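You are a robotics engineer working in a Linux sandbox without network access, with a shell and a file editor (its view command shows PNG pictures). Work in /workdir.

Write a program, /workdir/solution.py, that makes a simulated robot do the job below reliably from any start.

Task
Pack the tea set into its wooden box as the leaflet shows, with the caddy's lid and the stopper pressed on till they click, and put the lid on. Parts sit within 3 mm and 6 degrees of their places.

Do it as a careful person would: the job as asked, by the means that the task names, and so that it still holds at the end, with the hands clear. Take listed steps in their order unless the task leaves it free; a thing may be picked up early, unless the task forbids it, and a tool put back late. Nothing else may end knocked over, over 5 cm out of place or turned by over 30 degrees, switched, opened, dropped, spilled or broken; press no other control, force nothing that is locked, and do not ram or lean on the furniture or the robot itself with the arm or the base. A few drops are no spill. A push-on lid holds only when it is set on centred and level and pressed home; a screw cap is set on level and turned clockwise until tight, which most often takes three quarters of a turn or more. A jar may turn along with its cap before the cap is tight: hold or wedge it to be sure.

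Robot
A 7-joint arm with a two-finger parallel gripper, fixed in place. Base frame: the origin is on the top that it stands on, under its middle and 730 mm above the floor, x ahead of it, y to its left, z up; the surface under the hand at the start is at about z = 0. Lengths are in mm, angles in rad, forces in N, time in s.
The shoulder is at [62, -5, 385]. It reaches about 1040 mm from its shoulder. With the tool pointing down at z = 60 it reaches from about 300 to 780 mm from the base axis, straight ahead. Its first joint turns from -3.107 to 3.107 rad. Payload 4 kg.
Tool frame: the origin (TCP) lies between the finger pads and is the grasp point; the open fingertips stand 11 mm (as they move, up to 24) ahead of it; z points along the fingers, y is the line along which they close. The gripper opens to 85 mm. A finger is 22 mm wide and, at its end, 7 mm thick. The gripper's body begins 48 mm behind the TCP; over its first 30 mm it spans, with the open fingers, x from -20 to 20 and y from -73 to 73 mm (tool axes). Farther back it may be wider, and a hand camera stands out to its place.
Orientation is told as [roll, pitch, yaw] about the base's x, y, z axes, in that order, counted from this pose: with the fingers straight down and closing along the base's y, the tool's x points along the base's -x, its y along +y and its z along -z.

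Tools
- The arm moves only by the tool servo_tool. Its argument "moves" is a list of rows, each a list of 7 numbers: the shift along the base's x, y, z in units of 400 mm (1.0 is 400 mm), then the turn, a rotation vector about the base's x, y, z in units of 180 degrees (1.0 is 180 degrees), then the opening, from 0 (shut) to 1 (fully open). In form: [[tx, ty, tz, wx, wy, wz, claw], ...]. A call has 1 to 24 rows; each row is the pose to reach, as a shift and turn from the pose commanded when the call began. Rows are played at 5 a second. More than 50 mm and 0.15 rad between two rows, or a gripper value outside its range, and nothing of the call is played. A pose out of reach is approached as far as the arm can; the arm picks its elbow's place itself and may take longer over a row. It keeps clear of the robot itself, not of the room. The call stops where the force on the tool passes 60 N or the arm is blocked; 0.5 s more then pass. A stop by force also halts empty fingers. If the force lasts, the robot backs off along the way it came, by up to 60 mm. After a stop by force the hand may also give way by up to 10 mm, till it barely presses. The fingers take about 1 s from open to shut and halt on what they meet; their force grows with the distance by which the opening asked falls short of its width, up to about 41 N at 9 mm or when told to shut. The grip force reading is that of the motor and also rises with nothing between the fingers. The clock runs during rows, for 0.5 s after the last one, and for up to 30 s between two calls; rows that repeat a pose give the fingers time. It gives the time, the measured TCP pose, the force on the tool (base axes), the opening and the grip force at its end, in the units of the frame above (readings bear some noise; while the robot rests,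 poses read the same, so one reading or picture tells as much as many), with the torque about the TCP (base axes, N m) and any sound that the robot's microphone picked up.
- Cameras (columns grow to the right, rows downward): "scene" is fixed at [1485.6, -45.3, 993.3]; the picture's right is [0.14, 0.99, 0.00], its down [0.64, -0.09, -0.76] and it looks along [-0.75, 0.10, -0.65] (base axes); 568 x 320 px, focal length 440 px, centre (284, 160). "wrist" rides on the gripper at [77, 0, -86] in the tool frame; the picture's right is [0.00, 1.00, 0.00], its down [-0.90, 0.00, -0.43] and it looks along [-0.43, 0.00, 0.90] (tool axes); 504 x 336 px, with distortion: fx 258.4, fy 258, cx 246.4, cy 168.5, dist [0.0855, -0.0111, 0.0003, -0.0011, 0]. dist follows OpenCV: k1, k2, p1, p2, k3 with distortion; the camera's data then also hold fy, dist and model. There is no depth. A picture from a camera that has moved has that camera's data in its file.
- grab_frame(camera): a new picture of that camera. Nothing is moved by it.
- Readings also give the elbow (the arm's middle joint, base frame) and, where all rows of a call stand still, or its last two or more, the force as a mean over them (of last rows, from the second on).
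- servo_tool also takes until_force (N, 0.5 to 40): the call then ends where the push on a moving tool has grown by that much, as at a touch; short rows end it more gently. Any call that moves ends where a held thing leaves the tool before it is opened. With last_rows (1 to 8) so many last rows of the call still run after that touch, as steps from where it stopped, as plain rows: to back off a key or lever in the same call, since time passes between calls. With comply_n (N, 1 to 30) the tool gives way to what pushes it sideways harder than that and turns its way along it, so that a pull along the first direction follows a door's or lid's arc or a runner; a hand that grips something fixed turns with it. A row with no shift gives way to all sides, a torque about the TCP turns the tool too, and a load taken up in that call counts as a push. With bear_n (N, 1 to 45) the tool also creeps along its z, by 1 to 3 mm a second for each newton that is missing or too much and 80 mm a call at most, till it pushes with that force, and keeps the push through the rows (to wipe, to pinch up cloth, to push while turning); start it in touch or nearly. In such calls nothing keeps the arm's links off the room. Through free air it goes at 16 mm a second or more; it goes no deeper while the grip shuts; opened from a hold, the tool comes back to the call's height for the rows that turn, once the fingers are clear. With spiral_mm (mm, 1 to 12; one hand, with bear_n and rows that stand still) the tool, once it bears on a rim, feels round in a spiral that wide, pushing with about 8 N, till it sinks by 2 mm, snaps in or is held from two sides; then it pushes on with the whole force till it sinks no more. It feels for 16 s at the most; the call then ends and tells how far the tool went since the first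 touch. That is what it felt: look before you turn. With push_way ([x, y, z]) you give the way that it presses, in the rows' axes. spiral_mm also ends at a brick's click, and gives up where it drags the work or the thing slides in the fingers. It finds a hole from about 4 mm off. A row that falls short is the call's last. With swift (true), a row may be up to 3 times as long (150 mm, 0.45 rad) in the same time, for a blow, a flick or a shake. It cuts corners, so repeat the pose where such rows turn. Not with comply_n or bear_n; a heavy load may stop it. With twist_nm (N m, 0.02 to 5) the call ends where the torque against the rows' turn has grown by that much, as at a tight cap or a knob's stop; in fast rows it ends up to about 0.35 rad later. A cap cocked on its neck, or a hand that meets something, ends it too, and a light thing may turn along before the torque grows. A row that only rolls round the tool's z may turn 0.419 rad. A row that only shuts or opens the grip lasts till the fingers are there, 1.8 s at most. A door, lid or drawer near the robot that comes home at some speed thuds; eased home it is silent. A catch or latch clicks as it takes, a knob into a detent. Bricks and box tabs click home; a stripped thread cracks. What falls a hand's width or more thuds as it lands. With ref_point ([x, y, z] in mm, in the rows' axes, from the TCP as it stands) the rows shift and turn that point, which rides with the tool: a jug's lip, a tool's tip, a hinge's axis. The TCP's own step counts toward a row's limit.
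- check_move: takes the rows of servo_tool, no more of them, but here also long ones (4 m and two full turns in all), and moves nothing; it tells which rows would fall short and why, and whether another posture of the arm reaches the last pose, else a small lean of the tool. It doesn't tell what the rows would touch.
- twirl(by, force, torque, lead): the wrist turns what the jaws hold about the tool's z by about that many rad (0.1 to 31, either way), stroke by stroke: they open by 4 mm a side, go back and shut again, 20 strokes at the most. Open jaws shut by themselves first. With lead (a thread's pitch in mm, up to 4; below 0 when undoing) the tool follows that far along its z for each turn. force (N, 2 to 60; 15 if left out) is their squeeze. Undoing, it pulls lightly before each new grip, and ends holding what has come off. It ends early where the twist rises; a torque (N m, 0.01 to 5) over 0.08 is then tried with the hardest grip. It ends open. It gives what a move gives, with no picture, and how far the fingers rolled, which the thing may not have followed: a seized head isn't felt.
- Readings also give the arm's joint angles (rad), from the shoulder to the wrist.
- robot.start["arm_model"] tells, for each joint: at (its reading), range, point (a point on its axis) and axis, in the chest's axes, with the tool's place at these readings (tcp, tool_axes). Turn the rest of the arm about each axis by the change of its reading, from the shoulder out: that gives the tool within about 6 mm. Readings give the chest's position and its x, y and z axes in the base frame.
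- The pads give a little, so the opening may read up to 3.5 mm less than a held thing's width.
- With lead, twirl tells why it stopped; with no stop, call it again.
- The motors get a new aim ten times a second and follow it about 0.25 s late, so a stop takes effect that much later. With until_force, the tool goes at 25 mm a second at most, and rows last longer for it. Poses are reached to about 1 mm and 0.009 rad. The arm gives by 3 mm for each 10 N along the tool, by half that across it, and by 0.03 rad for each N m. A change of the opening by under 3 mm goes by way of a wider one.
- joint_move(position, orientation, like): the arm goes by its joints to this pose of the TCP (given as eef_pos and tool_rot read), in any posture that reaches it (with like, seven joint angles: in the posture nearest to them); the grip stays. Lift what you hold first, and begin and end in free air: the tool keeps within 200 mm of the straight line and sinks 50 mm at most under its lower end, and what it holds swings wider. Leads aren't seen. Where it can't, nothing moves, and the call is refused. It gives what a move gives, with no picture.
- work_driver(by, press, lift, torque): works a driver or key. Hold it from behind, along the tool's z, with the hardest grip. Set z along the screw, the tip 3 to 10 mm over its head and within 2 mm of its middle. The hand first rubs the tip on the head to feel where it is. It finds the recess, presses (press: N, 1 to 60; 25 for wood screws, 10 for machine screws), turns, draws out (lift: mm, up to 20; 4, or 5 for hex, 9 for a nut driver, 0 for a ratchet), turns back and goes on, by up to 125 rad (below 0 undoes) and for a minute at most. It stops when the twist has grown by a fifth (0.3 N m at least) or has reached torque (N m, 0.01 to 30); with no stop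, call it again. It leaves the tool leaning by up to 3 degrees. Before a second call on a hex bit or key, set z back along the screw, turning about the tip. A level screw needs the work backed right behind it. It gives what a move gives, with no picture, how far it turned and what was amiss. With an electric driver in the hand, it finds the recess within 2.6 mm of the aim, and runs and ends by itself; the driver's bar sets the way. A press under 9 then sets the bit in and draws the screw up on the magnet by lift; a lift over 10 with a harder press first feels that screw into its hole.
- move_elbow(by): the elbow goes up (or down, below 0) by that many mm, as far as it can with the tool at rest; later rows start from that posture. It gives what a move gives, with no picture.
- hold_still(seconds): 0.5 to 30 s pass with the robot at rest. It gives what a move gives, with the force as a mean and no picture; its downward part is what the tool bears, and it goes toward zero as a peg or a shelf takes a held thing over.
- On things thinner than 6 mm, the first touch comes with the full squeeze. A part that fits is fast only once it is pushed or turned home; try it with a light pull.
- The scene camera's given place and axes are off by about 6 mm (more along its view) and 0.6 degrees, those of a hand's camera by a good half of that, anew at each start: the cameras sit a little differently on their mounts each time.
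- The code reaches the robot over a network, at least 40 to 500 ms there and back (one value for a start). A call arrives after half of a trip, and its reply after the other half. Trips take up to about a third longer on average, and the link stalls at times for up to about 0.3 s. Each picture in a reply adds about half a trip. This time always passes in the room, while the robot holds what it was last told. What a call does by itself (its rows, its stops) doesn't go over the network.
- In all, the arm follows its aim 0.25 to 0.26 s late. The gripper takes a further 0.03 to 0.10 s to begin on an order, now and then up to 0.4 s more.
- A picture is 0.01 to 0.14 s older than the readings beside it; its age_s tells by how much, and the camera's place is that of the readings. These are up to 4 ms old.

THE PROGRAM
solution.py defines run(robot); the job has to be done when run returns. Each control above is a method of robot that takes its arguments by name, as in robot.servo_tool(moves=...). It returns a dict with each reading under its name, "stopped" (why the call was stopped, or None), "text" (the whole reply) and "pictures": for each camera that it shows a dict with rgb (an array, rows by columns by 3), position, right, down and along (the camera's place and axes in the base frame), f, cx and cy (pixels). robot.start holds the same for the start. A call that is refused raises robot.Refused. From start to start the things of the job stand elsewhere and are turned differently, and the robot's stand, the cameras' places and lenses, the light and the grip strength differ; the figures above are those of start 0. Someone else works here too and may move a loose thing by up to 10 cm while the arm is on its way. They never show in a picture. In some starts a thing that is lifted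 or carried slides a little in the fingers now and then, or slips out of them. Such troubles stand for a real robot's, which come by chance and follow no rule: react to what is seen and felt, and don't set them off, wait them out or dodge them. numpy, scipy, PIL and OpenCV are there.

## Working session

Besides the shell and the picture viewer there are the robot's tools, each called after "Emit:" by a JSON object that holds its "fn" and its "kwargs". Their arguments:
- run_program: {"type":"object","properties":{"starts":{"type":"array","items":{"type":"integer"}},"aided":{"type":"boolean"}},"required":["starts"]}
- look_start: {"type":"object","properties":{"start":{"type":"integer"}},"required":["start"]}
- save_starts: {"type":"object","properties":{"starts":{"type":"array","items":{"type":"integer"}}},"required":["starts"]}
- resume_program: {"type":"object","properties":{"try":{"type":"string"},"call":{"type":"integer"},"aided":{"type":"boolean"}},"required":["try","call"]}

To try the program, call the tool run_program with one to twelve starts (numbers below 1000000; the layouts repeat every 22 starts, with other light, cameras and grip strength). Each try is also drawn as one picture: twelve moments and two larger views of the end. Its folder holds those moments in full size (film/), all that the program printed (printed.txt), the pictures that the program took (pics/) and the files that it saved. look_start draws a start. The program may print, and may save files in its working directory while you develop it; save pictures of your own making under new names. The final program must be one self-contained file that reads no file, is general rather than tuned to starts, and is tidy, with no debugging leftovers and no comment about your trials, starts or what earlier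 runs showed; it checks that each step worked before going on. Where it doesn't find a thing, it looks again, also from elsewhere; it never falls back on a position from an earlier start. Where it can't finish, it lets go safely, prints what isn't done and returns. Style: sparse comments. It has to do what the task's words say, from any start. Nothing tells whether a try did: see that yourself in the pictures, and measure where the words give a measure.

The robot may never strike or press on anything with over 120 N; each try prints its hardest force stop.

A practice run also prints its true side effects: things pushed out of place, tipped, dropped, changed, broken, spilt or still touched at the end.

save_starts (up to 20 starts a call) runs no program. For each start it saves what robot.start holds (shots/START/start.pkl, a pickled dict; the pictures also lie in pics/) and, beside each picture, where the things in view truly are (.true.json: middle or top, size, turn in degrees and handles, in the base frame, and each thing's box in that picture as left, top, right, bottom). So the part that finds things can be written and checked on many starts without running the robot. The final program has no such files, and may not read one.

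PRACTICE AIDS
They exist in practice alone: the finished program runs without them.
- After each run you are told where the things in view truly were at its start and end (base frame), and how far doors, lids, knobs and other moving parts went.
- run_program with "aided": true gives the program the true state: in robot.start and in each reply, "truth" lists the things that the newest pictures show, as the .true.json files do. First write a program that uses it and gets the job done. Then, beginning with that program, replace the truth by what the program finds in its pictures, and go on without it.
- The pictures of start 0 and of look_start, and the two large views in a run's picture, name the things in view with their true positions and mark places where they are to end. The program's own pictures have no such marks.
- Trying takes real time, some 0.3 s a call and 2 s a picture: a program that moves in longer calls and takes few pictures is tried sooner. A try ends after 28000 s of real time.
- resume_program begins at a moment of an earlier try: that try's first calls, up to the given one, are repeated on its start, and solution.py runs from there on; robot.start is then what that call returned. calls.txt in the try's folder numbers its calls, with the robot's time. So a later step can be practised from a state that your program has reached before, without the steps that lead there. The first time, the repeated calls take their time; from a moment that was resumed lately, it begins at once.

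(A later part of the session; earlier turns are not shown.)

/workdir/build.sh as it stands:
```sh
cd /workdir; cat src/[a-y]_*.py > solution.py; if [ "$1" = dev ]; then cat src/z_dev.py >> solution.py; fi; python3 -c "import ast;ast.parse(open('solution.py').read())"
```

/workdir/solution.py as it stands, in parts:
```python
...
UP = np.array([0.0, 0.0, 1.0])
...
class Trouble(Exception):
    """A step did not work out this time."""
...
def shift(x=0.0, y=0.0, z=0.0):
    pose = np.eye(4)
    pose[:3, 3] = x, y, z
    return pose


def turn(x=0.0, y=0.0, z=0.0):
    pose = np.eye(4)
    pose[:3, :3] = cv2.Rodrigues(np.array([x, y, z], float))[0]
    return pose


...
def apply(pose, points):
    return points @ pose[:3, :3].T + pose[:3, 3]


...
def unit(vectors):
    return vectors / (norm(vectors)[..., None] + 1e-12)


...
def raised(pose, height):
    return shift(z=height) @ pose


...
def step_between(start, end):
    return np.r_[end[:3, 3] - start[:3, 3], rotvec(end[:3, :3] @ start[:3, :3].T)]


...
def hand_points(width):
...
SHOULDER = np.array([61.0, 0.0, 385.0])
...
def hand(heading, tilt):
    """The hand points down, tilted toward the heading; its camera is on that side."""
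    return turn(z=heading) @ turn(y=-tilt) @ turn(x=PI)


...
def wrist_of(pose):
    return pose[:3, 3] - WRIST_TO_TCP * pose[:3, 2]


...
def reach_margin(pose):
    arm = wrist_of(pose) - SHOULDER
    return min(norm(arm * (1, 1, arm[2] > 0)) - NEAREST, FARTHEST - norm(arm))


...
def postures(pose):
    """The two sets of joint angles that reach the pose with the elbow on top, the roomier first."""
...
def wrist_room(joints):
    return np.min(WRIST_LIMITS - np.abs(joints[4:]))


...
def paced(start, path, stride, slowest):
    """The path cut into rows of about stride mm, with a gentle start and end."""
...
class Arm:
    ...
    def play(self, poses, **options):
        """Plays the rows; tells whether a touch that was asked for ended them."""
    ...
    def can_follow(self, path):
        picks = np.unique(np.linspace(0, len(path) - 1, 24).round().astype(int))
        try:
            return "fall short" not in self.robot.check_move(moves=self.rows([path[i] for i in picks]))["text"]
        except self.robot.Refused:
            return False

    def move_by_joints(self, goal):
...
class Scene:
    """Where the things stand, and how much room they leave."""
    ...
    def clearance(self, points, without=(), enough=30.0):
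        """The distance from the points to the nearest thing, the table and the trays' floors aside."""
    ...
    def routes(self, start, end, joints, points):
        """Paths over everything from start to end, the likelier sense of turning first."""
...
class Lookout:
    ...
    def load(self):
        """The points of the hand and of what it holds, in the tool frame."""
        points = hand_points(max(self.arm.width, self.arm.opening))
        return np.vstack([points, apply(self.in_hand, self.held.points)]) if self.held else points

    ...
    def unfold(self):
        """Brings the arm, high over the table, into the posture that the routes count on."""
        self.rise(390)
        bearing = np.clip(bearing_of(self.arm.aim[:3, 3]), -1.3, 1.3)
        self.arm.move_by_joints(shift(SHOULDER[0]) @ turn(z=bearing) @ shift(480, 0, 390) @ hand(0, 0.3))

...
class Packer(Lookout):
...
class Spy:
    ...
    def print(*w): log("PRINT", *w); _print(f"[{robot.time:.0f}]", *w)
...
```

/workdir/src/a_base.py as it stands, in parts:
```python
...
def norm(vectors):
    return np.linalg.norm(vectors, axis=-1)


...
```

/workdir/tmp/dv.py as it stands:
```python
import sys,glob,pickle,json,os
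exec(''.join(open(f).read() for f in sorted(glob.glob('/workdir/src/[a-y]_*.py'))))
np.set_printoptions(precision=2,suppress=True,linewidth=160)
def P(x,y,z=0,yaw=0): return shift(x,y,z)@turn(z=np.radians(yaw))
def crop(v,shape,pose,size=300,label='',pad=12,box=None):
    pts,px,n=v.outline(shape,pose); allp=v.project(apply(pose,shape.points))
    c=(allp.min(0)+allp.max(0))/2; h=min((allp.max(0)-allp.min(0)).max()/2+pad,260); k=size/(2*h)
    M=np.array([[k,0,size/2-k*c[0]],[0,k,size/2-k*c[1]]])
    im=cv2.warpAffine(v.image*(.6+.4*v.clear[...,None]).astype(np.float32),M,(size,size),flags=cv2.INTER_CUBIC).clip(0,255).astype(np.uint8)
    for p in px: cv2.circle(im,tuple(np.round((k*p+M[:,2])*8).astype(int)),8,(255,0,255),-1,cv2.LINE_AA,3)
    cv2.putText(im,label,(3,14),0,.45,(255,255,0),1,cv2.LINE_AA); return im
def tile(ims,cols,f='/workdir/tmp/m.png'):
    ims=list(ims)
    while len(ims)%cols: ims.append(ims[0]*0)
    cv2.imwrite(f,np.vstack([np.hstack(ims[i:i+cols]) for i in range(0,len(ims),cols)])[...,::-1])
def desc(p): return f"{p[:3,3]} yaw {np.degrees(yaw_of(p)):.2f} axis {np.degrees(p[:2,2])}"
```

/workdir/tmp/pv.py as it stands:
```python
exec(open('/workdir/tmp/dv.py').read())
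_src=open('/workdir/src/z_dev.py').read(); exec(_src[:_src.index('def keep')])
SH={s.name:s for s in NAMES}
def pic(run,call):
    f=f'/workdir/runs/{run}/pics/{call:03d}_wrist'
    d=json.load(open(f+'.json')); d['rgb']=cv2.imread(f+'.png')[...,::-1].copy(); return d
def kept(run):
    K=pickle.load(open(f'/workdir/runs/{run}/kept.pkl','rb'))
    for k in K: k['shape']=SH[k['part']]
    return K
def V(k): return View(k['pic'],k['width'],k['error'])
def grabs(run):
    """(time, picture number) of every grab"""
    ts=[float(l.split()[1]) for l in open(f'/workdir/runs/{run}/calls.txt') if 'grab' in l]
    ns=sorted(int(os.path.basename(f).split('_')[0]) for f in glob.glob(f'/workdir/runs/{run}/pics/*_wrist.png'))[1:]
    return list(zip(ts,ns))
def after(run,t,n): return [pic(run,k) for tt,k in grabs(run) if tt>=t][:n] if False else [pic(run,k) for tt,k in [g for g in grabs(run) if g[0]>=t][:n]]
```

```bash
cd /workdir && cp solution.py old/solution_019.py && sh build.sh && cat >> solution.py <<'EOF'


import pickle
def swing_of(arm):
    axis = unit(wrist_of(arm.pose) - SHOULDER)
    elbow = np.array(arm.reading["elbow"]) - SHOULDER
    top = unit(UP - axis * axis[2]); out = unit(elbow - axis * (axis @ elbow))
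    return np.arctan2(np.cross(top, out) @ axis, out @ top)
def run(robot):
    np.set_printoptions(precision=2, suppress=True, linewidth=200)
    p = Packer(robot); arm = p.arm
    p.unfold()
    seed = int(abs(robot.start["eef_pos"][0]) * 10)
    rng = np.random.default_rng(seed)
    f = open("log.txt", "w"); D = []
    def note(tag, rows=None):
        print(round(arm.reading["time_s"], 1), tag, np.array(arm.reading["joint angles"]), round(swing_of(arm), 2), arm.reading["elbow"][2], file=f, flush=True)
        D.append((tag, rows, np.array(arm.reading["joint angles"]), arm.pose, np.array(arm.reading["elbow"])))
    note("start")
    n = 0
    while n < 28:
        b = rng.uniform(-1.3, 0.9); out = rng.uniform(230, 620)
        goal = shift(SHOULDER[0]) @ turn(z=b) @ shift(out, 0, 330) @ hand(rng.uniform(-2.7, 2.7), rng.uniform(0, 0.7))
        if reach_margin(goal) < 10 or wrist_room(postures(goal)[0]) < 0.2 or p.scene.clearance(apply(goal, p.load())) < 40: continue
        n += 1
        for i, path in enumerate(p.scene.routes(arm.aim, goal, arm.reading["joint angles"], p.load())):
            ok = arm.can_follow(path)
            print("route", i, ok, len(path), "goal postures", *postures(goal), file=f)
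            if ok:
                rows = paced(arm.aim, path, 42, 8)
                try:
                    for k in range(0, len(rows), 6):
                        arm.play(rows[k:k + 6]); note("leg", rows[k:k + 6])
                        if abs(swing_of(arm)) > 1.4: raise Trouble("low")
                except Trouble as t:
                    print("TROUBLE", t, file=f); arm.move_by_joints(raised(goal, 60)); note("joints")
                break
        else:
            arm.move_by_joints(raised(goal, 60)); note("joints")
        if abs(swing_of(arm)) > 0.3:
            before = arm.pose
            arm.reading = robot.move_elbow(by=300); note("elbow")
            print("   moved", step_between(before, arm.pose), arm.reading["text"][:200].replace("\n", " | "), file=f)
    pickle.dump(D, open("kept.pkl", "wb"))
EOF
echo ok
```

```text
ok
```

Emit:
{"fn": "run_program", "kwargs": {"starts": [2,3,4]}}

```text
start 2: the simulator could not run this start; take another

start 3: the simulator could not run this start; take another

start 4: the simulator could not run this start; take another
```

```bash
cd /workdir; ls runs | tail -5; ls -la runs/020* 2>/dev/null; df -h /workdir /tmp | cat; du -sh runs; python3 -c "
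import importlib.util as u
s=u.spec_from_file_location('s','solution.py'); m=u.module_from_spec(s); s.loader.exec_module(m); print('imports ok')"
```

```text
019_start7
019_start9
020_start2
020_start3
020_start4
runs/020_start2:
total 104
drwxr-xr-x  4 agent agent  4096 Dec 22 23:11 .
drwxr-xr-x 62 agent agent  4096 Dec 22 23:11 ..
drwxr-xr-x  2 agent agent  4096 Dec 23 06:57 .link
-rw-r--r--  1 agent agent    65 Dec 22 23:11 log.txt
drwxr-xr-x  2 agent agent  4096 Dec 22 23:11 pics
-rw-r--r--  1 agent agent     0 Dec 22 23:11 printed.txt
-rw-r--r--  1 agent agent 82690 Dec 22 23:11 solution.py

runs/020_start3:
total 104
drwxr-xr-x  4 agent agent  4096 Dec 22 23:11 .
drwxr-xr-x 62 agent agent  4096 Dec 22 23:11 ..
drwxr-xr-x  2 agent agent  4096 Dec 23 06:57 .link
-rw-r--r--  1 agent agent    65 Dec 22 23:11 log.txt
drwxr-xr-x  2 agent agent  4096 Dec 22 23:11 pics
-rw-r--r--  1 agent agent     0 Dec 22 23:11 printed.txt
-rw-r--r--  1 agent agent 82690 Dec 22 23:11 solution.py

runs/020_start4:
total 104
drwxr-xr-x  4 agent agent  4096 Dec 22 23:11 .
drwxr-xr-x 62 agent agent  4096 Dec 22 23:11 ..
drwxr-xr-x  2 agent agent  4096 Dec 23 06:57 .link
-rw-r--r--  1 agent agent    66 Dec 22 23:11 log.txt
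drwxr-xr-x  2 agent agent  4096 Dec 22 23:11 pics
-rw-r--r--  1 agent agent     0 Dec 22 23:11 printed.txt
-rw-r--r--  1 agent agent 82690 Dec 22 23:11 solution.py
Filesystem      Size  Used Avail Use% Mounted on
/dev/vda        252G  5.1G   77G   7% /
/dev/vda        252G  5.1G   77G   7% /
3.0G	runs
imports ok
```

```bash
cd /workdir && ps aux --sort=-%cpu | head -6 | cut -c1-170; cat runs/020_start2/log.txt
grep -n "while " src/*.py
```

```text
USER       PID %CPU %MEM    VSZ   RSS TTY      STAT START   TIME COMMAND
root      4314  0.6  0.0      0     0 ?        I    Dec22   3:48 [kdamond.0]
root         1  0.3  0.3  66476 13608 ?        S<Ll Dec22   3:09 /process_api --firecracker-init --addr 0.0.0.0:2024 --max-ws-buffer-size 32768 --block-local-connections 
root       444  0.0  0.0   5556  1108 ?        Sl   Dec22   0:03 line_io_tools/binary_backend --uid 1000 --gid 1000 --startup-timeout 60 --env {"AWS_CA_BUNDLE": "/etc/ssl
root        15  0.0  0.0      0     0 ?        I    Dec22   0:03 [rcu_preempt]
9.6 start [ 0.43  0.23 -0.02  1.7   0.01  0.92  0.  ] 0.03 794.9
src/e_arm.py:73:    """A path on which the wrist circles the base while the heading changes by spin."""
src/e_arm.py:96:    while at < marks[-1]:
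src/f_plan.py:203:        while choices and len(chosen) < count:
```

```bash
cd /workdir && python3 - <<'EOF'
s=open('solution.py').read()
s=s.replace('''    n = 0
    while n < 28:
''','''    n = 0
    for _ in range(60):
        if n >= 26: break
''').replace("p.load())) < 40: continue","p.load())) < 29: continue")
s=s.replace('''    np.set_printoptions(precision=2, suppress=True, linewidth=200)
    p = Packer(robot)''','''    import faulthandler
    faulthandler.dump_traceback_later(600, exit=True)
    np.set_printoptions(precision=2, suppress=True, linewidth=200)
    p = Packer(robot)''')
open('solution.py','w').write(s)
EOF
tail -45 solution.py | head -24; timeout 100 python3 - <<'EOF'
exec(open('/workdir/solution.py').read())
rng=np.random.default_rng(1); sc=Scene(); n=0
for _ in range(60):
    b = rng.uniform(-1.3, 0.9); out = rng.uniform(230, 620)
    goal = shift(SHOULDER[0]) @ turn(z=b) @ shift(out, 0, 330) @ hand(rng.uniform(-2.7, 2.7), rng.uniform(0, 0.7))
    n+=not(reach_margin(goal) < 10 or wrist_room(postures(goal)[0]) < 0.2 or sc.clearance(apply(goal, hand_points(85))) < 29)
print(n)
EOF
```

```text
import pickle
def swing_of(arm):
    axis = unit(wrist_of(arm.pose) - SHOULDER)
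    elbow = np.array(arm.reading["elbow"]) - SHOULDER
    top = unit(UP - axis * axis[2]); out = unit(elbow - axis * (axis @ elbow))
    return np.arctan2(np.cross(top, out) @ axis, out @ top)
def run(robot):
    import faulthandler
    faulthandler.dump_traceback_later(600, exit=True)
    np.set_printoptions(precision=2, suppress=True, linewidth=200)
    p = Packer(robot); arm = p.arm
    p.unfold()
    seed = int(abs(robot.start["eef_pos"][0]) * 10)
    rng = np.random.default_rng(seed)
    f = open("log.txt", "w"); D = []
    def note(tag, rows=None):
        print(round(arm.reading["time_s"], 1), tag, np.array(arm.reading["joint angles"]), round(swing_of(arm), 2), arm.reading["elbow"][2], file=f, flush=True)
        D.append((tag, rows, np.array(arm.reading["joint angles"]), arm.pose, np.array(arm.reading["elbow"])))
    note("start")
    n = 0
    for _ in range(60):
        if n >= 26: break
        b = rng.uniform(-1.3, 0.9); out = rng.uniform(230, 620)
        goal = shift(SHOULDER[0]) @ turn(z=b) @ shift(out, 0, 330) @ hand(rng.uniform(-2.7, 2.7), rng.uniform(0, 0.7))
57
```

Emit:
{"fn": "run_program", "kwargs": {"starts": [2,3,4]}}

```text
start 2: the program ran to its end; ended at 205 s after 129 calls; force stops 0; side effects: none; picture: runs/021_start2/film.png
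truly, at the start (base frame, mm): wooden tea set box middle [350.0, 149.0, 67.0], turned 138.0 degrees; black lacquer caddy middle [475.0, 232.0, 21.0], turned -83.0 degrees; blue and white napkin tube middle [880.0, -22.0, 26.0], turned 62.0 degrees; pale inner tray middle [266.0, 505.0, 17.0], turned 132.0 degrees; green sweets gourd middle [530.0, 289.0, 32.0], turned 38.0 degrees; brown whisk tube middle [714.0, 93.0, 33.0], turned 44.0 degrees; travel tea bowl middle [663.0, -87.0, 35.0], turned 171.0 degrees; small bamboo whisk middle [658.0, 64.0, 47.0], turned -18.0 degrees; bamboo tea scoop middle [539.0, -91.0, 17.0], turned 135.0 degrees; wooden box lid middle [125.0, 380.0, 21.0], turned 132.0 degrees; yellow incense case middle [604.0, 13.0, 13.0], turned -48.0 degrees; black caddy lid middle [537.0, -16.0, 14.0], turned -53.0 degrees; straw stopper middle [450.0, -21.0, 17.0], turned -171.0 degrees; red utensil tray middle [631.0, 2.0, 7.0], turned 135.0 degrees
truly, at the end (base frame, mm): wooden tea set box middle [350.0, 149.0, 67.0], turned 138.0 degrees; black lacquer caddy middle [475.0, 232.0, 21.0], turned -83.0 degrees; blue and white napkin tube middle [880.0, -22.0, 26.0], turned 62.0 degrees; pale inner tray middle [266.0, 505.0, 17.0], turned 132.0 degrees; green sweets gourd middle [530.0, 289.0, 32.0], turned 38.0 degrees; brown whisk tube middle [714.0, 93.0, 33.0], turned 44.0 degrees; travel tea bowl middle [663.0, -87.0, 35.0], turned 171.0 degrees; small bamboo whisk middle [658.0, 64.0, 47.0], turned -18.0 degrees; bamboo tea scoop middle [539.0, -91.0, 17.0], turned 135.0 degrees; wooden box lid middle [125.0, 380.0, 21.0], turned 132.0 degrees; yellow incense case middle [604.0, 13.0, 13.0], turned -48.0 degrees; black caddy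 lid middle [537.0, -16.0, 14.0], turned -53.0 degrees; straw stopper middle [450.0, -21.0, 17.0], turned -171.0 degrees; tea set leaflet middle [335.0, -212.0, 133.0], turned 142.0 degrees

start 3: the program ran to its end; ended at 229 s after 143 calls; force stops 0; side effects: none; picture: runs/021_start3/film.png
truly, at the start (base frame, mm): wooden tea set box middle [298.0, 160.0, 67.0], turned 139.0 degrees; black lacquer caddy middle [589.0, 78.0, 25.0], turned 21.0 degrees; blue and white napkin tube middle [740.0, 91.0, 26.0], turned 75.0 degrees; pale inner tray middle [188.0, 515.0, 17.0], turned 131.0 degrees; green sweets gourd middle [498.0, 209.0, 32.0], turned -41.0 degrees; brown whisk tube middle [726.0, 2.0, 33.0], turned -161.0 degrees; travel tea bowl middle [592.0, -82.0, 35.0], turned 136.0 degrees; small bamboo whisk middle [522.0, 30.0, 47.0], turned 108.0 degrees; bamboo tea scoop middle [476.0, -108.0, 17.0], turned 136.0 degrees; wooden box lid middle [47.0, 390.0, 21.0], turned 131.0 degrees; yellow incense case middle [452.0, 280.0, 9.0], turned -106.0 degrees; black caddy lid middle [441.0, 4.0, 14.0], turned -63.0 degrees; straw stopper middle [383.0, -43.0, 13.0], turned 41.0 degrees; red utensil tray middle [566.0, -15.0, 7.0], turned 136.0 degrees
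truly, at the end (base frame, mm): wooden tea set box middle [298.0, 160.0, 67.0], turned 139.0 degrees; black lacquer caddy middle [589.0, 78.0, 25.0], turned 21.0 degrees; blue and white napkin tube middle [740.0, 91.0, 26.0], turned 75.0 degrees; pale inner tray middle [188.0, 515.0, 17.0], turned 131.0 degrees; green sweets gourd middle [498.0, 209.0, 32.0], turned -41.0 degrees; brown whisk tube middle [726.0, 2.0, 33.0], turned -161.0 degrees; travel tea bowl middle [592.0, -82.0, 35.0], turned 136.0 degrees; small bamboo whisk middle [522.0, 30.0, 47.0], turned 108.0 degrees; bamboo tea scoop middle [476.0, -108.0, 17.0], turned 136.0 degrees; wooden box lid middle [47.0, 390.0, 21.0], turned 131.0 degrees; yellow incense case middle [452.0, 280.0, 9.0], turned -106.0 degrees; black caddy lid middle [441.0, 4.0, 14.0], turned -63.0 degrees; straw stopper middle [383.0, -43.0, 13.0], turned 41.0 degrees; tea set leaflet middle [271.0, -221.0, 133.0], turned 138.0 degrees; red utensil tray middle [566.0, -15.0, 7.0], turned 136.0 degrees; orange staff t-shirt middle [621.0, -431.0, 10.0], its own corners (two of the hem, then the upper outer ends) [[541.0, -574.0, 9.0], [476.0, -508.0, 8.0], [511.0, -400.0, 10.0], [653.0, -541.0, 10.0]], the middle of its top edge [492.0, -560.0, 2.0], 28% lying open

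start 4: the program ran to its end; ended at 241 s after 143 calls; force stops 0; side effects: none; picture: runs/021_start4/film.png
truly, at the start (base frame, mm): wooden tea set box middle [421.0, 68.0, 67.0], turned 125.0 degrees; black lacquer caddy middle [592.0, 140.0, 21.0], turned 130.0 degrees; blue and white napkin tube middle [919.0, -149.0, 26.0], turned -59.0 degrees; pale inner tray middle [349.0, 422.0, 17.0], turned 134.0 degrees; green sweets gourd middle [777.0, 32.0, 36.0], turned -147.0 degrees; brown whisk tube middle [667.0, 201.0, 29.0], turned 115.0 degrees; travel tea bowl middle [726.0, -136.0, 35.0], turned 135.0 degrees; small bamboo whisk middle [686.0, 68.0, 47.0], turned 130.0 degrees; bamboo tea scoop middle [610.0, -162.0, 17.0], turned 135.0 degrees; wooden box lid middle [215.0, 290.0, 21.0], turned 134.0 degrees; yellow incense case middle [661.0, 9.0, 13.0], turned -175.0 degrees; black caddy lid middle [570.0, 235.0, 10.0], turned 79.0 degrees; straw stopper middle [911.0, -13.0, 13.0], turned 43.0 degrees; red lid tray middle [277.0, 352.0, 7.0], turned 134.0 degrees
truly, at the end (base frame, mm): wooden tea set box middle [421.0, 68.0, 67.0], turned 125.0 degrees; black lacquer caddy middle [592.0, 140.0, 21.0], turned 130.0 degrees; blue and white napkin tube middle [919.0, -149.0, 26.0], turned -59.0 degrees; pale inner tray middle [349.0, 422.0, 17.0], turned 134.0 degrees; green sweets gourd middle [777.0, 32.0, 36.0], turned -147.0 degrees; brown whisk tube middle [667.0, 201.0, 29.0], turned 115.0 degrees; travel tea bowl middle [726.0, -136.0, 35.0], turned 135.0 degrees; small bamboo whisk middle [686.0, 68.0, 47.0], turned 130.0 degrees; bamboo tea scoop middle [610.0, -162.0, 17.0], turned 135.0 degrees; wooden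 box lid middle [215.0, 290.0, 21.0], turned 134.0 degrees; yellow incense case middle [661.0, 9.0, 13.0], turned -175.0 degrees; black caddy lid middle [570.0, 235.0, 10.0], turned 79.0 degrees; straw stopper middle [911.0, -13.0, 13.0], turned 43.0 degrees; red lid tray middle [277.0, 352.0, 7.0], turned 134.0 degrees
```

```bash
cd /workdir; sed -e 's/  */ /g' runs/021_start3/log.txt | cut -c1-150 | head -130
```

```text
9.8 start [ 0.33 0.23 -0.05 1.7 0.02 0.91 -0.02] 0.03 798.1
route 0 True 49 goal postures [-0.71 1.02 0. 0.47 0.14 1.83 -2.47] [-0.71 1.02 0. 0.47 -3. -1.83 0.67]
11.8 leg [ 0.33 0.32 0.17 1.59 0.05 0.96 -0.38] -0.04 782.3
13.6 leg [ 0.23 0.48 0.4 1.41 0.02 1.1 -0.83] -0.19 755.8
15.4 leg [ 0.04 0.67 0.59 1.18 -0.11 1.3 -1.25] -0.36 714.5
17.3 leg [-0.22 0.86 0.72 0.9 -0.28 1.56 -1.71] -0.55 656.0
19.1 leg [-0.54 1.04 0.77 0.51 -0.47 1.85 -2.24] -0.63 594.8
20.2 leg [-0.56 1.06 0.77 0.47 -0.48 1.87 -2.28] -0.63 589.3
22.1 elbow [-0.66 1.02 0.24 0.46 -0.05 1.83 -2.4 ] -0.15 604.7
 moved [-0.2 0. 0. -0. -0. 0. ] time_s: 22.1 | eef_pos: [499.4, -436.5, 329.8] | tool_rot: [-0.006, 0.227, -0.061] | contact_force: [0.5, -0.4, -0.5] 
route 0 True 40 goal postures [-0.44 0.5 0. 1.47 -0.12 1.01 0.61] [-0.44 0.5 0. 1.47 3.02 -1.01 -2.54]
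24.0 leg [-0.61 0.89 0.18 0.73 0.07 1.6 -1.92] -0.09 648.0
25.8 leg [-0.59 0.76 0.04 1. 0.18 1.32 -1.31] -0.0 691.4
27.6 leg [-0.65 0.67 -0.2 1.18 0.26 1.15 -0.71] 0.16 714.0
29.3 leg [-0.73 0.6 -0.43 1.35 0.27 1.05 -0.09] 0.3 734.4
30.9 leg [-0.82 0.58 -0.62 1.44 0.29 1.05 0.29] 0.39 737.0
32.8 elbow [-0.5 0.51 -0.08 1.46 -0.07 1.02 0.57] 0.08 751.0
 moved [ 0. -0.3 -0.4 0. 0. -0. ] time_s: 32.8 | eef_pos: [563.0, -203.2, 330.4] | tool_rot: [-0.005, 0.187, -3.034] | contact_force: [0.1, 0.7, -0.3]
route 0 True 40 goal postures [-0.7 0.98 0. 0.68 0.47 1.81 -2.15] [-0.7 0.98 0. 0.68 -2.67 -1.81 0.99]
34.9 leg [-0.43 0.57 0.1 1.36 -0.09 0.96 0.11] -0.03 735.7
36.7 leg [-0.36 0.7 0.4 1.19 -0.09 0.99 -0.53] -0.25 703.7
38.5 leg [-0.34 0.85 0.69 1.01 -0.09 1.21 -1.15] -0.5 658.6
40.2 leg [-0.42 1.01 0.85 0.77 -0.16 1.64 -1.71] -0.71 602.9
41.7 leg [-0.46 1.05 0.87 0.7 -0.18 1.76 -1.85] -0.72 591.4
43.4 elbow [-0.58 0.99 0.43 0.69 0.15 1.76 -2.01] -0.33 615.4
 moved [-0.1 -0.3 0.8 0. 0. 0. ] time_s: 43.4 | eef_pos: [406.1, -470.2, 330.8] | tool_rot: [-0.005, 0.566, 0.251] | contact_force: [0.1, -0.4, 0.0] |
route 0 True 56 goal postures [ 0.73 0.54 0. 1.41 -0.27 1.07 1.2 ] [ 0.73 0.54 0. 1.41 2.87 -1.07 -1.94]
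45.3 leg [-0.41 0.93 0.35 0.8 0.25 1.52 -1.72] -0.24 635.6
47.1 leg [-0.23 0.84 0.16 0.94 0.36 1.23 -1.34] -0.09 664.7
48.9 leg [-0.09 0.77 -0.05 1.05 0.39 1.03 -0.91] 0.09 688.7
50.7 leg [-0.02 0.72 -0.35 1.17 0.41 0.93 -0.44] 0.27 701.4
53.2 leg [ 0.06 0.72 -0.64 1.24 0.41 0.97 0.03] 0.46 707.4
55.2 leg [ 0.15 0.74 -0.91 1.34 0.44 1.06 0.46] 0.64 696.7
56.7 leg [ 0.22 0.75 -0.99 1.38 0.45 1.13 0.65] 0.7 697.5
58.9 elbow [ 0.55 0.57 -0.3 1.39 -0.08 1.06 1.05] 0.21 740.0
 moved [ 0.2 -0.3 0.3 0. 0. 0. ] time_s: 58.9 | eef_pos: [418.0, 421.5, 330.0] | tool_rot: [-0.007, 0.269, -1.328] | contact_force: [0.7, -0.1, 0.2] |
route 0 True 42 goal postures [-0.86 0.56 0. 1.35 0.09 1.14 -0.76] [-0.86 0.56 0. 1.35 -3.05 -1.14 2.38]
61.6 leg [ 0.41 0.56 -0.11 1.39 -0.14 1.03 0.83] 0.08 745.3
63.4 leg [ 0.18 0.55 0.12 1.39 -0.18 1.01 0.49] -0.04 742.1
65.3 leg [-0.02 0.56 0.38 1.39 -0.25 1.05 0.16] -0.19 741.9
67.8 leg [-0.24 0.6 0.61 1.37 -0.32 1.13 -0.17] -0.35 729.5
69.6 leg [-0.44 0.63 0.74 1.37 -0.38 1.18 -0.39] -0.44 721.1
71.4 elbow [-0.63 0.57 0.4 1.36 -0.16 1.14 -0.56] -0.22 738.3
 moved [ 0.3 -0.1 0. 0. 0. 0. ] time_s: 71.4 | eef_pos: [400.7, -433.5, 329.7] | tool_rot: [-0.007, 0.127, 1.56] | contact_force: [0.7, 1.2, -1.5] | m
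route 0 True 34 goal postures [ 0.1 0.41 0. 1.71 -0.47 0.75 1.1 ] [ 0.1 0.41 0. 1.71 2.67 -0.75 -2.04]
74.0 leg [-0.49 0.53 0.26 1.42 -0.07 1.02 -0.31] -0.13 747.6
75.8 leg [-0.35 0.47 0. 1.54 -0.03 0.84 0.09] 0.02 761.1
77.6 leg [-0.29 0.45 -0.32 1.63 -0.07 0.73 0.55] 0.18 765.0
79.2 leg [-0.28 0.47 -0.55 1.7 -0.08 0.69 0.78] 0.28 762.6
route 0 True 37 goal postures [-0.79 0.28 0. 2.02 0.88 0.82 -1.85] [-0.79 0.28 0. 2.02 -2.26 -0.82 1.29]
81.9 leg [-0.3 0.41 -0.32 1.75 -0.1 0.56 0.45] 0.15 772.2
83.6 leg [-0.21 0.35 0.14 1.85 -0.01 0.41 -0.09] -0.03 780.2
86.2 leg [-0. 0.37 0.71 1.95 0.15 0.41 -0.69] -0.25 776.2
88.0 leg [ 0.09 0.46 1.17 2.04 0.17 0.53 -1.1 ] -0.49 758.9
89.0 leg [ 0.09 0.48 1.21 2.05 0.16 0.56 -1.14] -0.52 755.1
90.9 elbow [-0.23 0.32 0.7 2.04 0.62 0.66 -1.59] -0.22 782.9
 moved [-0.3 0.1 -0.3 -0. 0. -0. ] time_s: 90.9 | eef_pos: [229.2, -414.0, 330.4] | tool_rot: [-0.002, 0.639, 1.122] | contact_force: [-0.7, 0.1, 0.6]
route 0 True 12 goal postures [-0.82 0.36 0. 1.74 0.35 0.88 -1.14] [-0.82 0.36 0. 1.74 -2.79 -0.88 2. ]
92.9 leg [-0.53 0.37 0.39 1.75 0.16 0.84 -0.96] -0.14 774.5
93.7 leg [-0.53 0.37 0.39 1.75 0.15 0.84 -0.96] -0.13 778.0
route 0 True 36 goal postures [-0.88 0.77 0. 0.96 -0.09 1.44 1.83] [-0.88 0.77 0. 0.96 3.06 -1.44 -1.31]
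95.6 leg [-0.72 0.43 0.17 1.6 0.03 0.85 -0.36] -0.05 765.4
97.5 leg [-0.92 0.55 -0.11 1.39 -0.03 1.01 0.4 ] 0.09 745.9
99.3 leg [-1.03 0.69 -0.33 1.16 0.08 1.26 1.08] 0.25 710.7
101.1 leg [-1.05 0.82 -0.42 0.92 0.22 1.46 1.66] 0.38 673.3
101.9 leg [-1.05 0.82 -0.42 0.92 0.22 1.46 1.66] 0.38 673.3
103.1 elbow [-0.98 0.8 -0.23 0.93 0.08 1.45 1.73] 0.2 681.1
 moved [-0.1 0.2 0.1 0. 0. 0. ] time_s: 103.1 | eef_pos: [461.9, -445.3, 329.9] | tool_rot: [-0.005, 0.089, -2.213] | contact_force: [-0.6, 0.8, -0.3]
route 0 True 22 goal postures [-1.38 0.55 0. 1.39 -0.14 1.38 2.52] [-1.38 0.55 0. 1.39 3. -1.38 -0.62]
105.2 leg [-1.37 0.64 -0.3 1.26 0.03 1.37 2.16] 0.21 724.5
106.5 leg [-1.56 0.57 -0.31 1.38 0.02 1.37 2.38] 0.21 738.1
route 0 True 54 goal postures [ 0.54 0.11 0. 2.01 -0.04 1.04 2.02] [ 0.54 0.11 0. 2.01 3.1 -1.04 -1.12]
108.5 leg [-1.24 0.49 -0.42 1.53 0.06 1.28 2.24] 0.24 754.3
111.0 leg [-0.79 0.38 -0.6 1.73 0.12 1.16 2.03] 0.26 775.7
112.8 leg [-0.34 0.24 -0.84 1.95 0.15 1.06 1.84] 0.23 793.5
114.0 leg [-0.25 0.21 -0.91 1.99 0.15 1.05 1.82] 0.21 798.9
route 0 True 16 goal postures [ 0.63 0.48 0. 1.59 -0.34 1.4 2.42] [ 0.63 0.48 0. 1.59 2.8 -1.4 -0.72]
115.8 leg [ 0. 0.64 -0.99 1.62 0.15 1.3 1.91] 0.6 725.6
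116.8 leg [ 0.05 0.7 -0.99 1.56 0.14 1.35 1.92] 0.63 712.1
119.5 elbow [ 0.61 0.48 -0.02 1.59 -0.33 1.4 2.42] 0.03 758.3
 moved [-0.1 -0.1 0.2 0. 0. 0. ] time_s: 119.5 | eef_pos: [307.8, 303.3, 328.6] | tool_rot: [-0.004, 0.463, -0.21] | contact_force: [0.0, 0.5, 0.2] | 
route 0 True 39 goal postures [-0.99 0.52 0. 1.52 -0.22 1.5 2.67] [-0.99 0.52 0. 1.52 2.92 -1.5 -0.47]
121.5 leg [ 0.26 0.5 0.14 1.57 -0.36 1.45 2.55] -0.06 755.2
124.0 leg [-0.21 0.52 0.36 1.54 -0.39 1.53 2.72] -0.17 749.0
126.0 leg [-0.64 0.55 0.52 1.53 -0.41 1.57 2.88] -0.27 741.4
126.7 leg [-0.66 0.55 0.52 1.53 -0.41 1.58 2.88] -0.27 741.3
route 0 True 26 goal postures [-1.2 0.44 0. 1.61 -0.36 0.94 1.21] [-1.2 0.44 0. 1.61 2.78 -0.94 -1.93]
128.7 leg [-0.64 0.55 0.64 1.56 -0.61 1.48 2.49] -0.32 742.6
130.5 leg [-0.62 0.55 0.81 1.59 -0.79 1.31 1.95] -0.42 741.2
132.2 leg [-0.59 0.57 0.95 1.62 -0.86 1.19 1.6 ] -0.5 735.4
134.2 elbow [-0.93 0.45 0.39 1.61 -0.56 1.01 1.37] -0.16 762.3
 moved [-0.5 0.2 0.5 0. 0. 0. ] time_s: 134.2 | eef_pos: [332.3, -446.3, 330.0] | tool_rot: [0.0, 0.344, 2.96] | contact_force: [0.5, -0.5, -0.1] | mo
route 0 True 38 goal postures [ 0.24 0.57 0. 1.54 0.77 1. -1.74] [ 0.24 0.57 0. 1.54 -2.37 -1. 1.4 ]
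136.9 leg [-0.53 0.49 0.42 1.6 -0.55 0.77 0.78] -0.19 754.9
139.4 leg [ 0.38 0.66 0.9 1.58 -0.36 0.62 -0.33] -0.54 710.7
141.0 leg [ 0.89 0.83 1.21 1.57 -0.29 0.83 -0.91] -0.84 661.9
143.8 elbow [ 0.41 0.57 0.28 1.55 0.6 0.91 -1.62] -0.14 736.3
 moved [ 0.3 -1.2 -0.2 0. 0. 0. ] time_s: 143.8 | eef_pos: [630.7, -50.0, 329.4] | tool_rot: [-0.007, 0.646, 2.054] | contact_force: [0.8, -0.1, -0.9]
route 0 True 49 goal postures [-1.37 0.08 0. 2.09 -0.31 1.09 2.08] [-1.37 0.08 0. 2.09 2.83 -1.09 -1.06]
146.1 leg [-0.53 0.44 -0.34 1.74 0.59 0.54 -0.74] 0.17 766.6
148.1 leg [-1.89 0.55 -1.35 1.94 0.38 0.79 0.55] 0.66 747.3
149.9 leg [-2.46 0.71 -1.72 2.06 0.47 1.15 1.1 ] 0.95 708.9
153.2 elbow [-1.99 0.12 -0.67 2.08 -0.23 1.07 1.99] 0.12 804.1
 moved [ 0.4 0. -0.4 0. 0. -0. ] time_s: 153.2 | eef_pos: [193.2, -239.7, 329.3] | tool_rot: [-0.003, 0.29, -2.586] | contact_force: [0.8, 0.0, -0.2] 
route 0 True 71 goal postures [ 0.56 0.92 0. 0.73 -0.32 1.73 2.2 ] [ 0.56 0.92 0. 0.73 2.83 -1.73 -0.94]
155.9 leg [-1.5 0.38 -0.81 1.82 -0.03 1.13 1.83] 0.34 777.2
157.7 leg [-0.78 0.68 -0.9 1.45 0.19 1.32 1.74] 0.6 714.3
160.2 leg [-0.14 0.91 -0.92 1.06 0.32 1.54 1.8 ] 0.74 651.3
162.0 leg [ 0.32 1.05 -0.9 0.68 0.38 1.75 1.89] 0.82 598.8
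163.9 elbow [ 0.44 0.96 -0.38 0.7 -0.03 1.72 2.08] 0.39 626.5
 moved [ 0.3 -0.5 0.6 0. -0. -0. ] time_s: 163.9 | eef_pos: [501.9, 384.7, 329.6] | tool_rot: [-0.003, 0.394, -0.368] | contact_force: [-1.5, 0.9, 0.9
route 0 True 63 goal postures [-1.12 0.15 0. 2.06 -0.49 0.99 1.86] [-1.12 0.15 0. 2.06 2.65 -0.99 -1.28]
165.8 leg [ 0.07 0.74 -0.29 1.11 -0.16 1.48 2.01] 0.25 695.8
168.4 leg [-0.4 0.49 -0.12 1.55 -0.34 1.24 1.98] 0.09 757.0
170.2 leg [-0.8 0.25 0.1 1.91 -0.49 1.09 1.94] -0.01 793.5
171.7 leg [-0.93 0.15 0.22 2.06 -0.53 1.02 1.9 ] -0.03 797.2
route 0 True 25 goal postures [-0.25 0.1 0. 2.11 0.48 0.81 -1.41] [-0.25 0.1 0. 2.11 -2.66 -0.81 1.73]
174.4 leg [-0.68 0.14 0.2 2.07 -0.49 0.7 1.11] -0.02 800.0
176.5 leg [ 0.31 0.14 0.92 2.12 -0.02 0.56 -0.27] -0.13 801.7
178.3 leg [ 0.85 0.2 1.3 2.13 0.17 0.72 -1.03] -0.25 796.0
route 0 True 32 goal postures [-0.93 0.49 0. 1.49 -0.24 1.27 2.09] [-0.93 0.49 0. 1.49 2.91 -1.27 -1.05]
180.2 leg [ 0.21 0.22 0.74 2. -0.09 0.64 -0.23] -0.17 792.7
182.2 leg [-0.42 0.31 0.26 1.8 -0.36 0.81 0.85] -0.07 785.1
184.0 leg [-0.76 0.44 0.1 1.58 -0.34 1.16 1.74] -0.03 764.0
186.1 leg [-0.89 0.49 0.06 1.48 -0.26 1.29 2.1 ] -0.01 754.8
route 0 True 34 goal postures [ 0.31 0.37 0. 1.74 0.11 0.66 -0.24] [ 0.31 0.37 0. 1.74 -3.04 -0.66 2.9 ]
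188.8 leg [-0.55 0.47 0.04 1.54 -0.33 1.11 1.53] 0.0 760.1
190.6 leg [ 0.11 0.4 0.15 1.68 -0.28 0.76 0.55] -0.05 769.6
192.2 leg [ 0.54 0.38 0.33 1.74 -0.13 0.67 -0.03] -0.11 773.8
route 0 True 29 goal postures [ 0.82 0.19 0. 1.91 0.03 1.08 -2.59] [ 0.82 0.19 0. 1.91 -3.11 -1.08 0.55]
```

```bash
cd /workdir && for s in 2 3 4; do grep -c "joints\|TROUBLE\|False" runs/021_start$s/log.txt; done; python3 - <<'EOF'
exec(open('/workdir/tmp/pv.py').read())
for s in (2,3,4):
    D=pickle.load(open(f'/workdir/runs/021_start{s}/kept.pkl','rb'))
    print(s,'min elbow z',min(d[4][2] for d in D),'min wrist room',min(wrist_room(d[2]) for d in D).round(2), 'closest to pole', min(min(norm((SHOULDER+(d[4]-SHOULDER)*t)[:2]-(-70,180)) for t in np.linspace(0,1,10)) for d in D).round())
EOF
grep -B6 -A3 "joints\|TROUBLE\|False" runs/021_start*/log.txt | sed -e 's/  */ /g' | cut -c1-150 | head -40
```

```text
0
0
0
2 min elbow z 635.1 min wrist room -0.01 closest to pole 172.0
3 min elbow z 589.3 min wrist room 0.17 closest to pole 180.0
4 min elbow z 666.2 min wrist room 0.43 closest to pole 159.0
```

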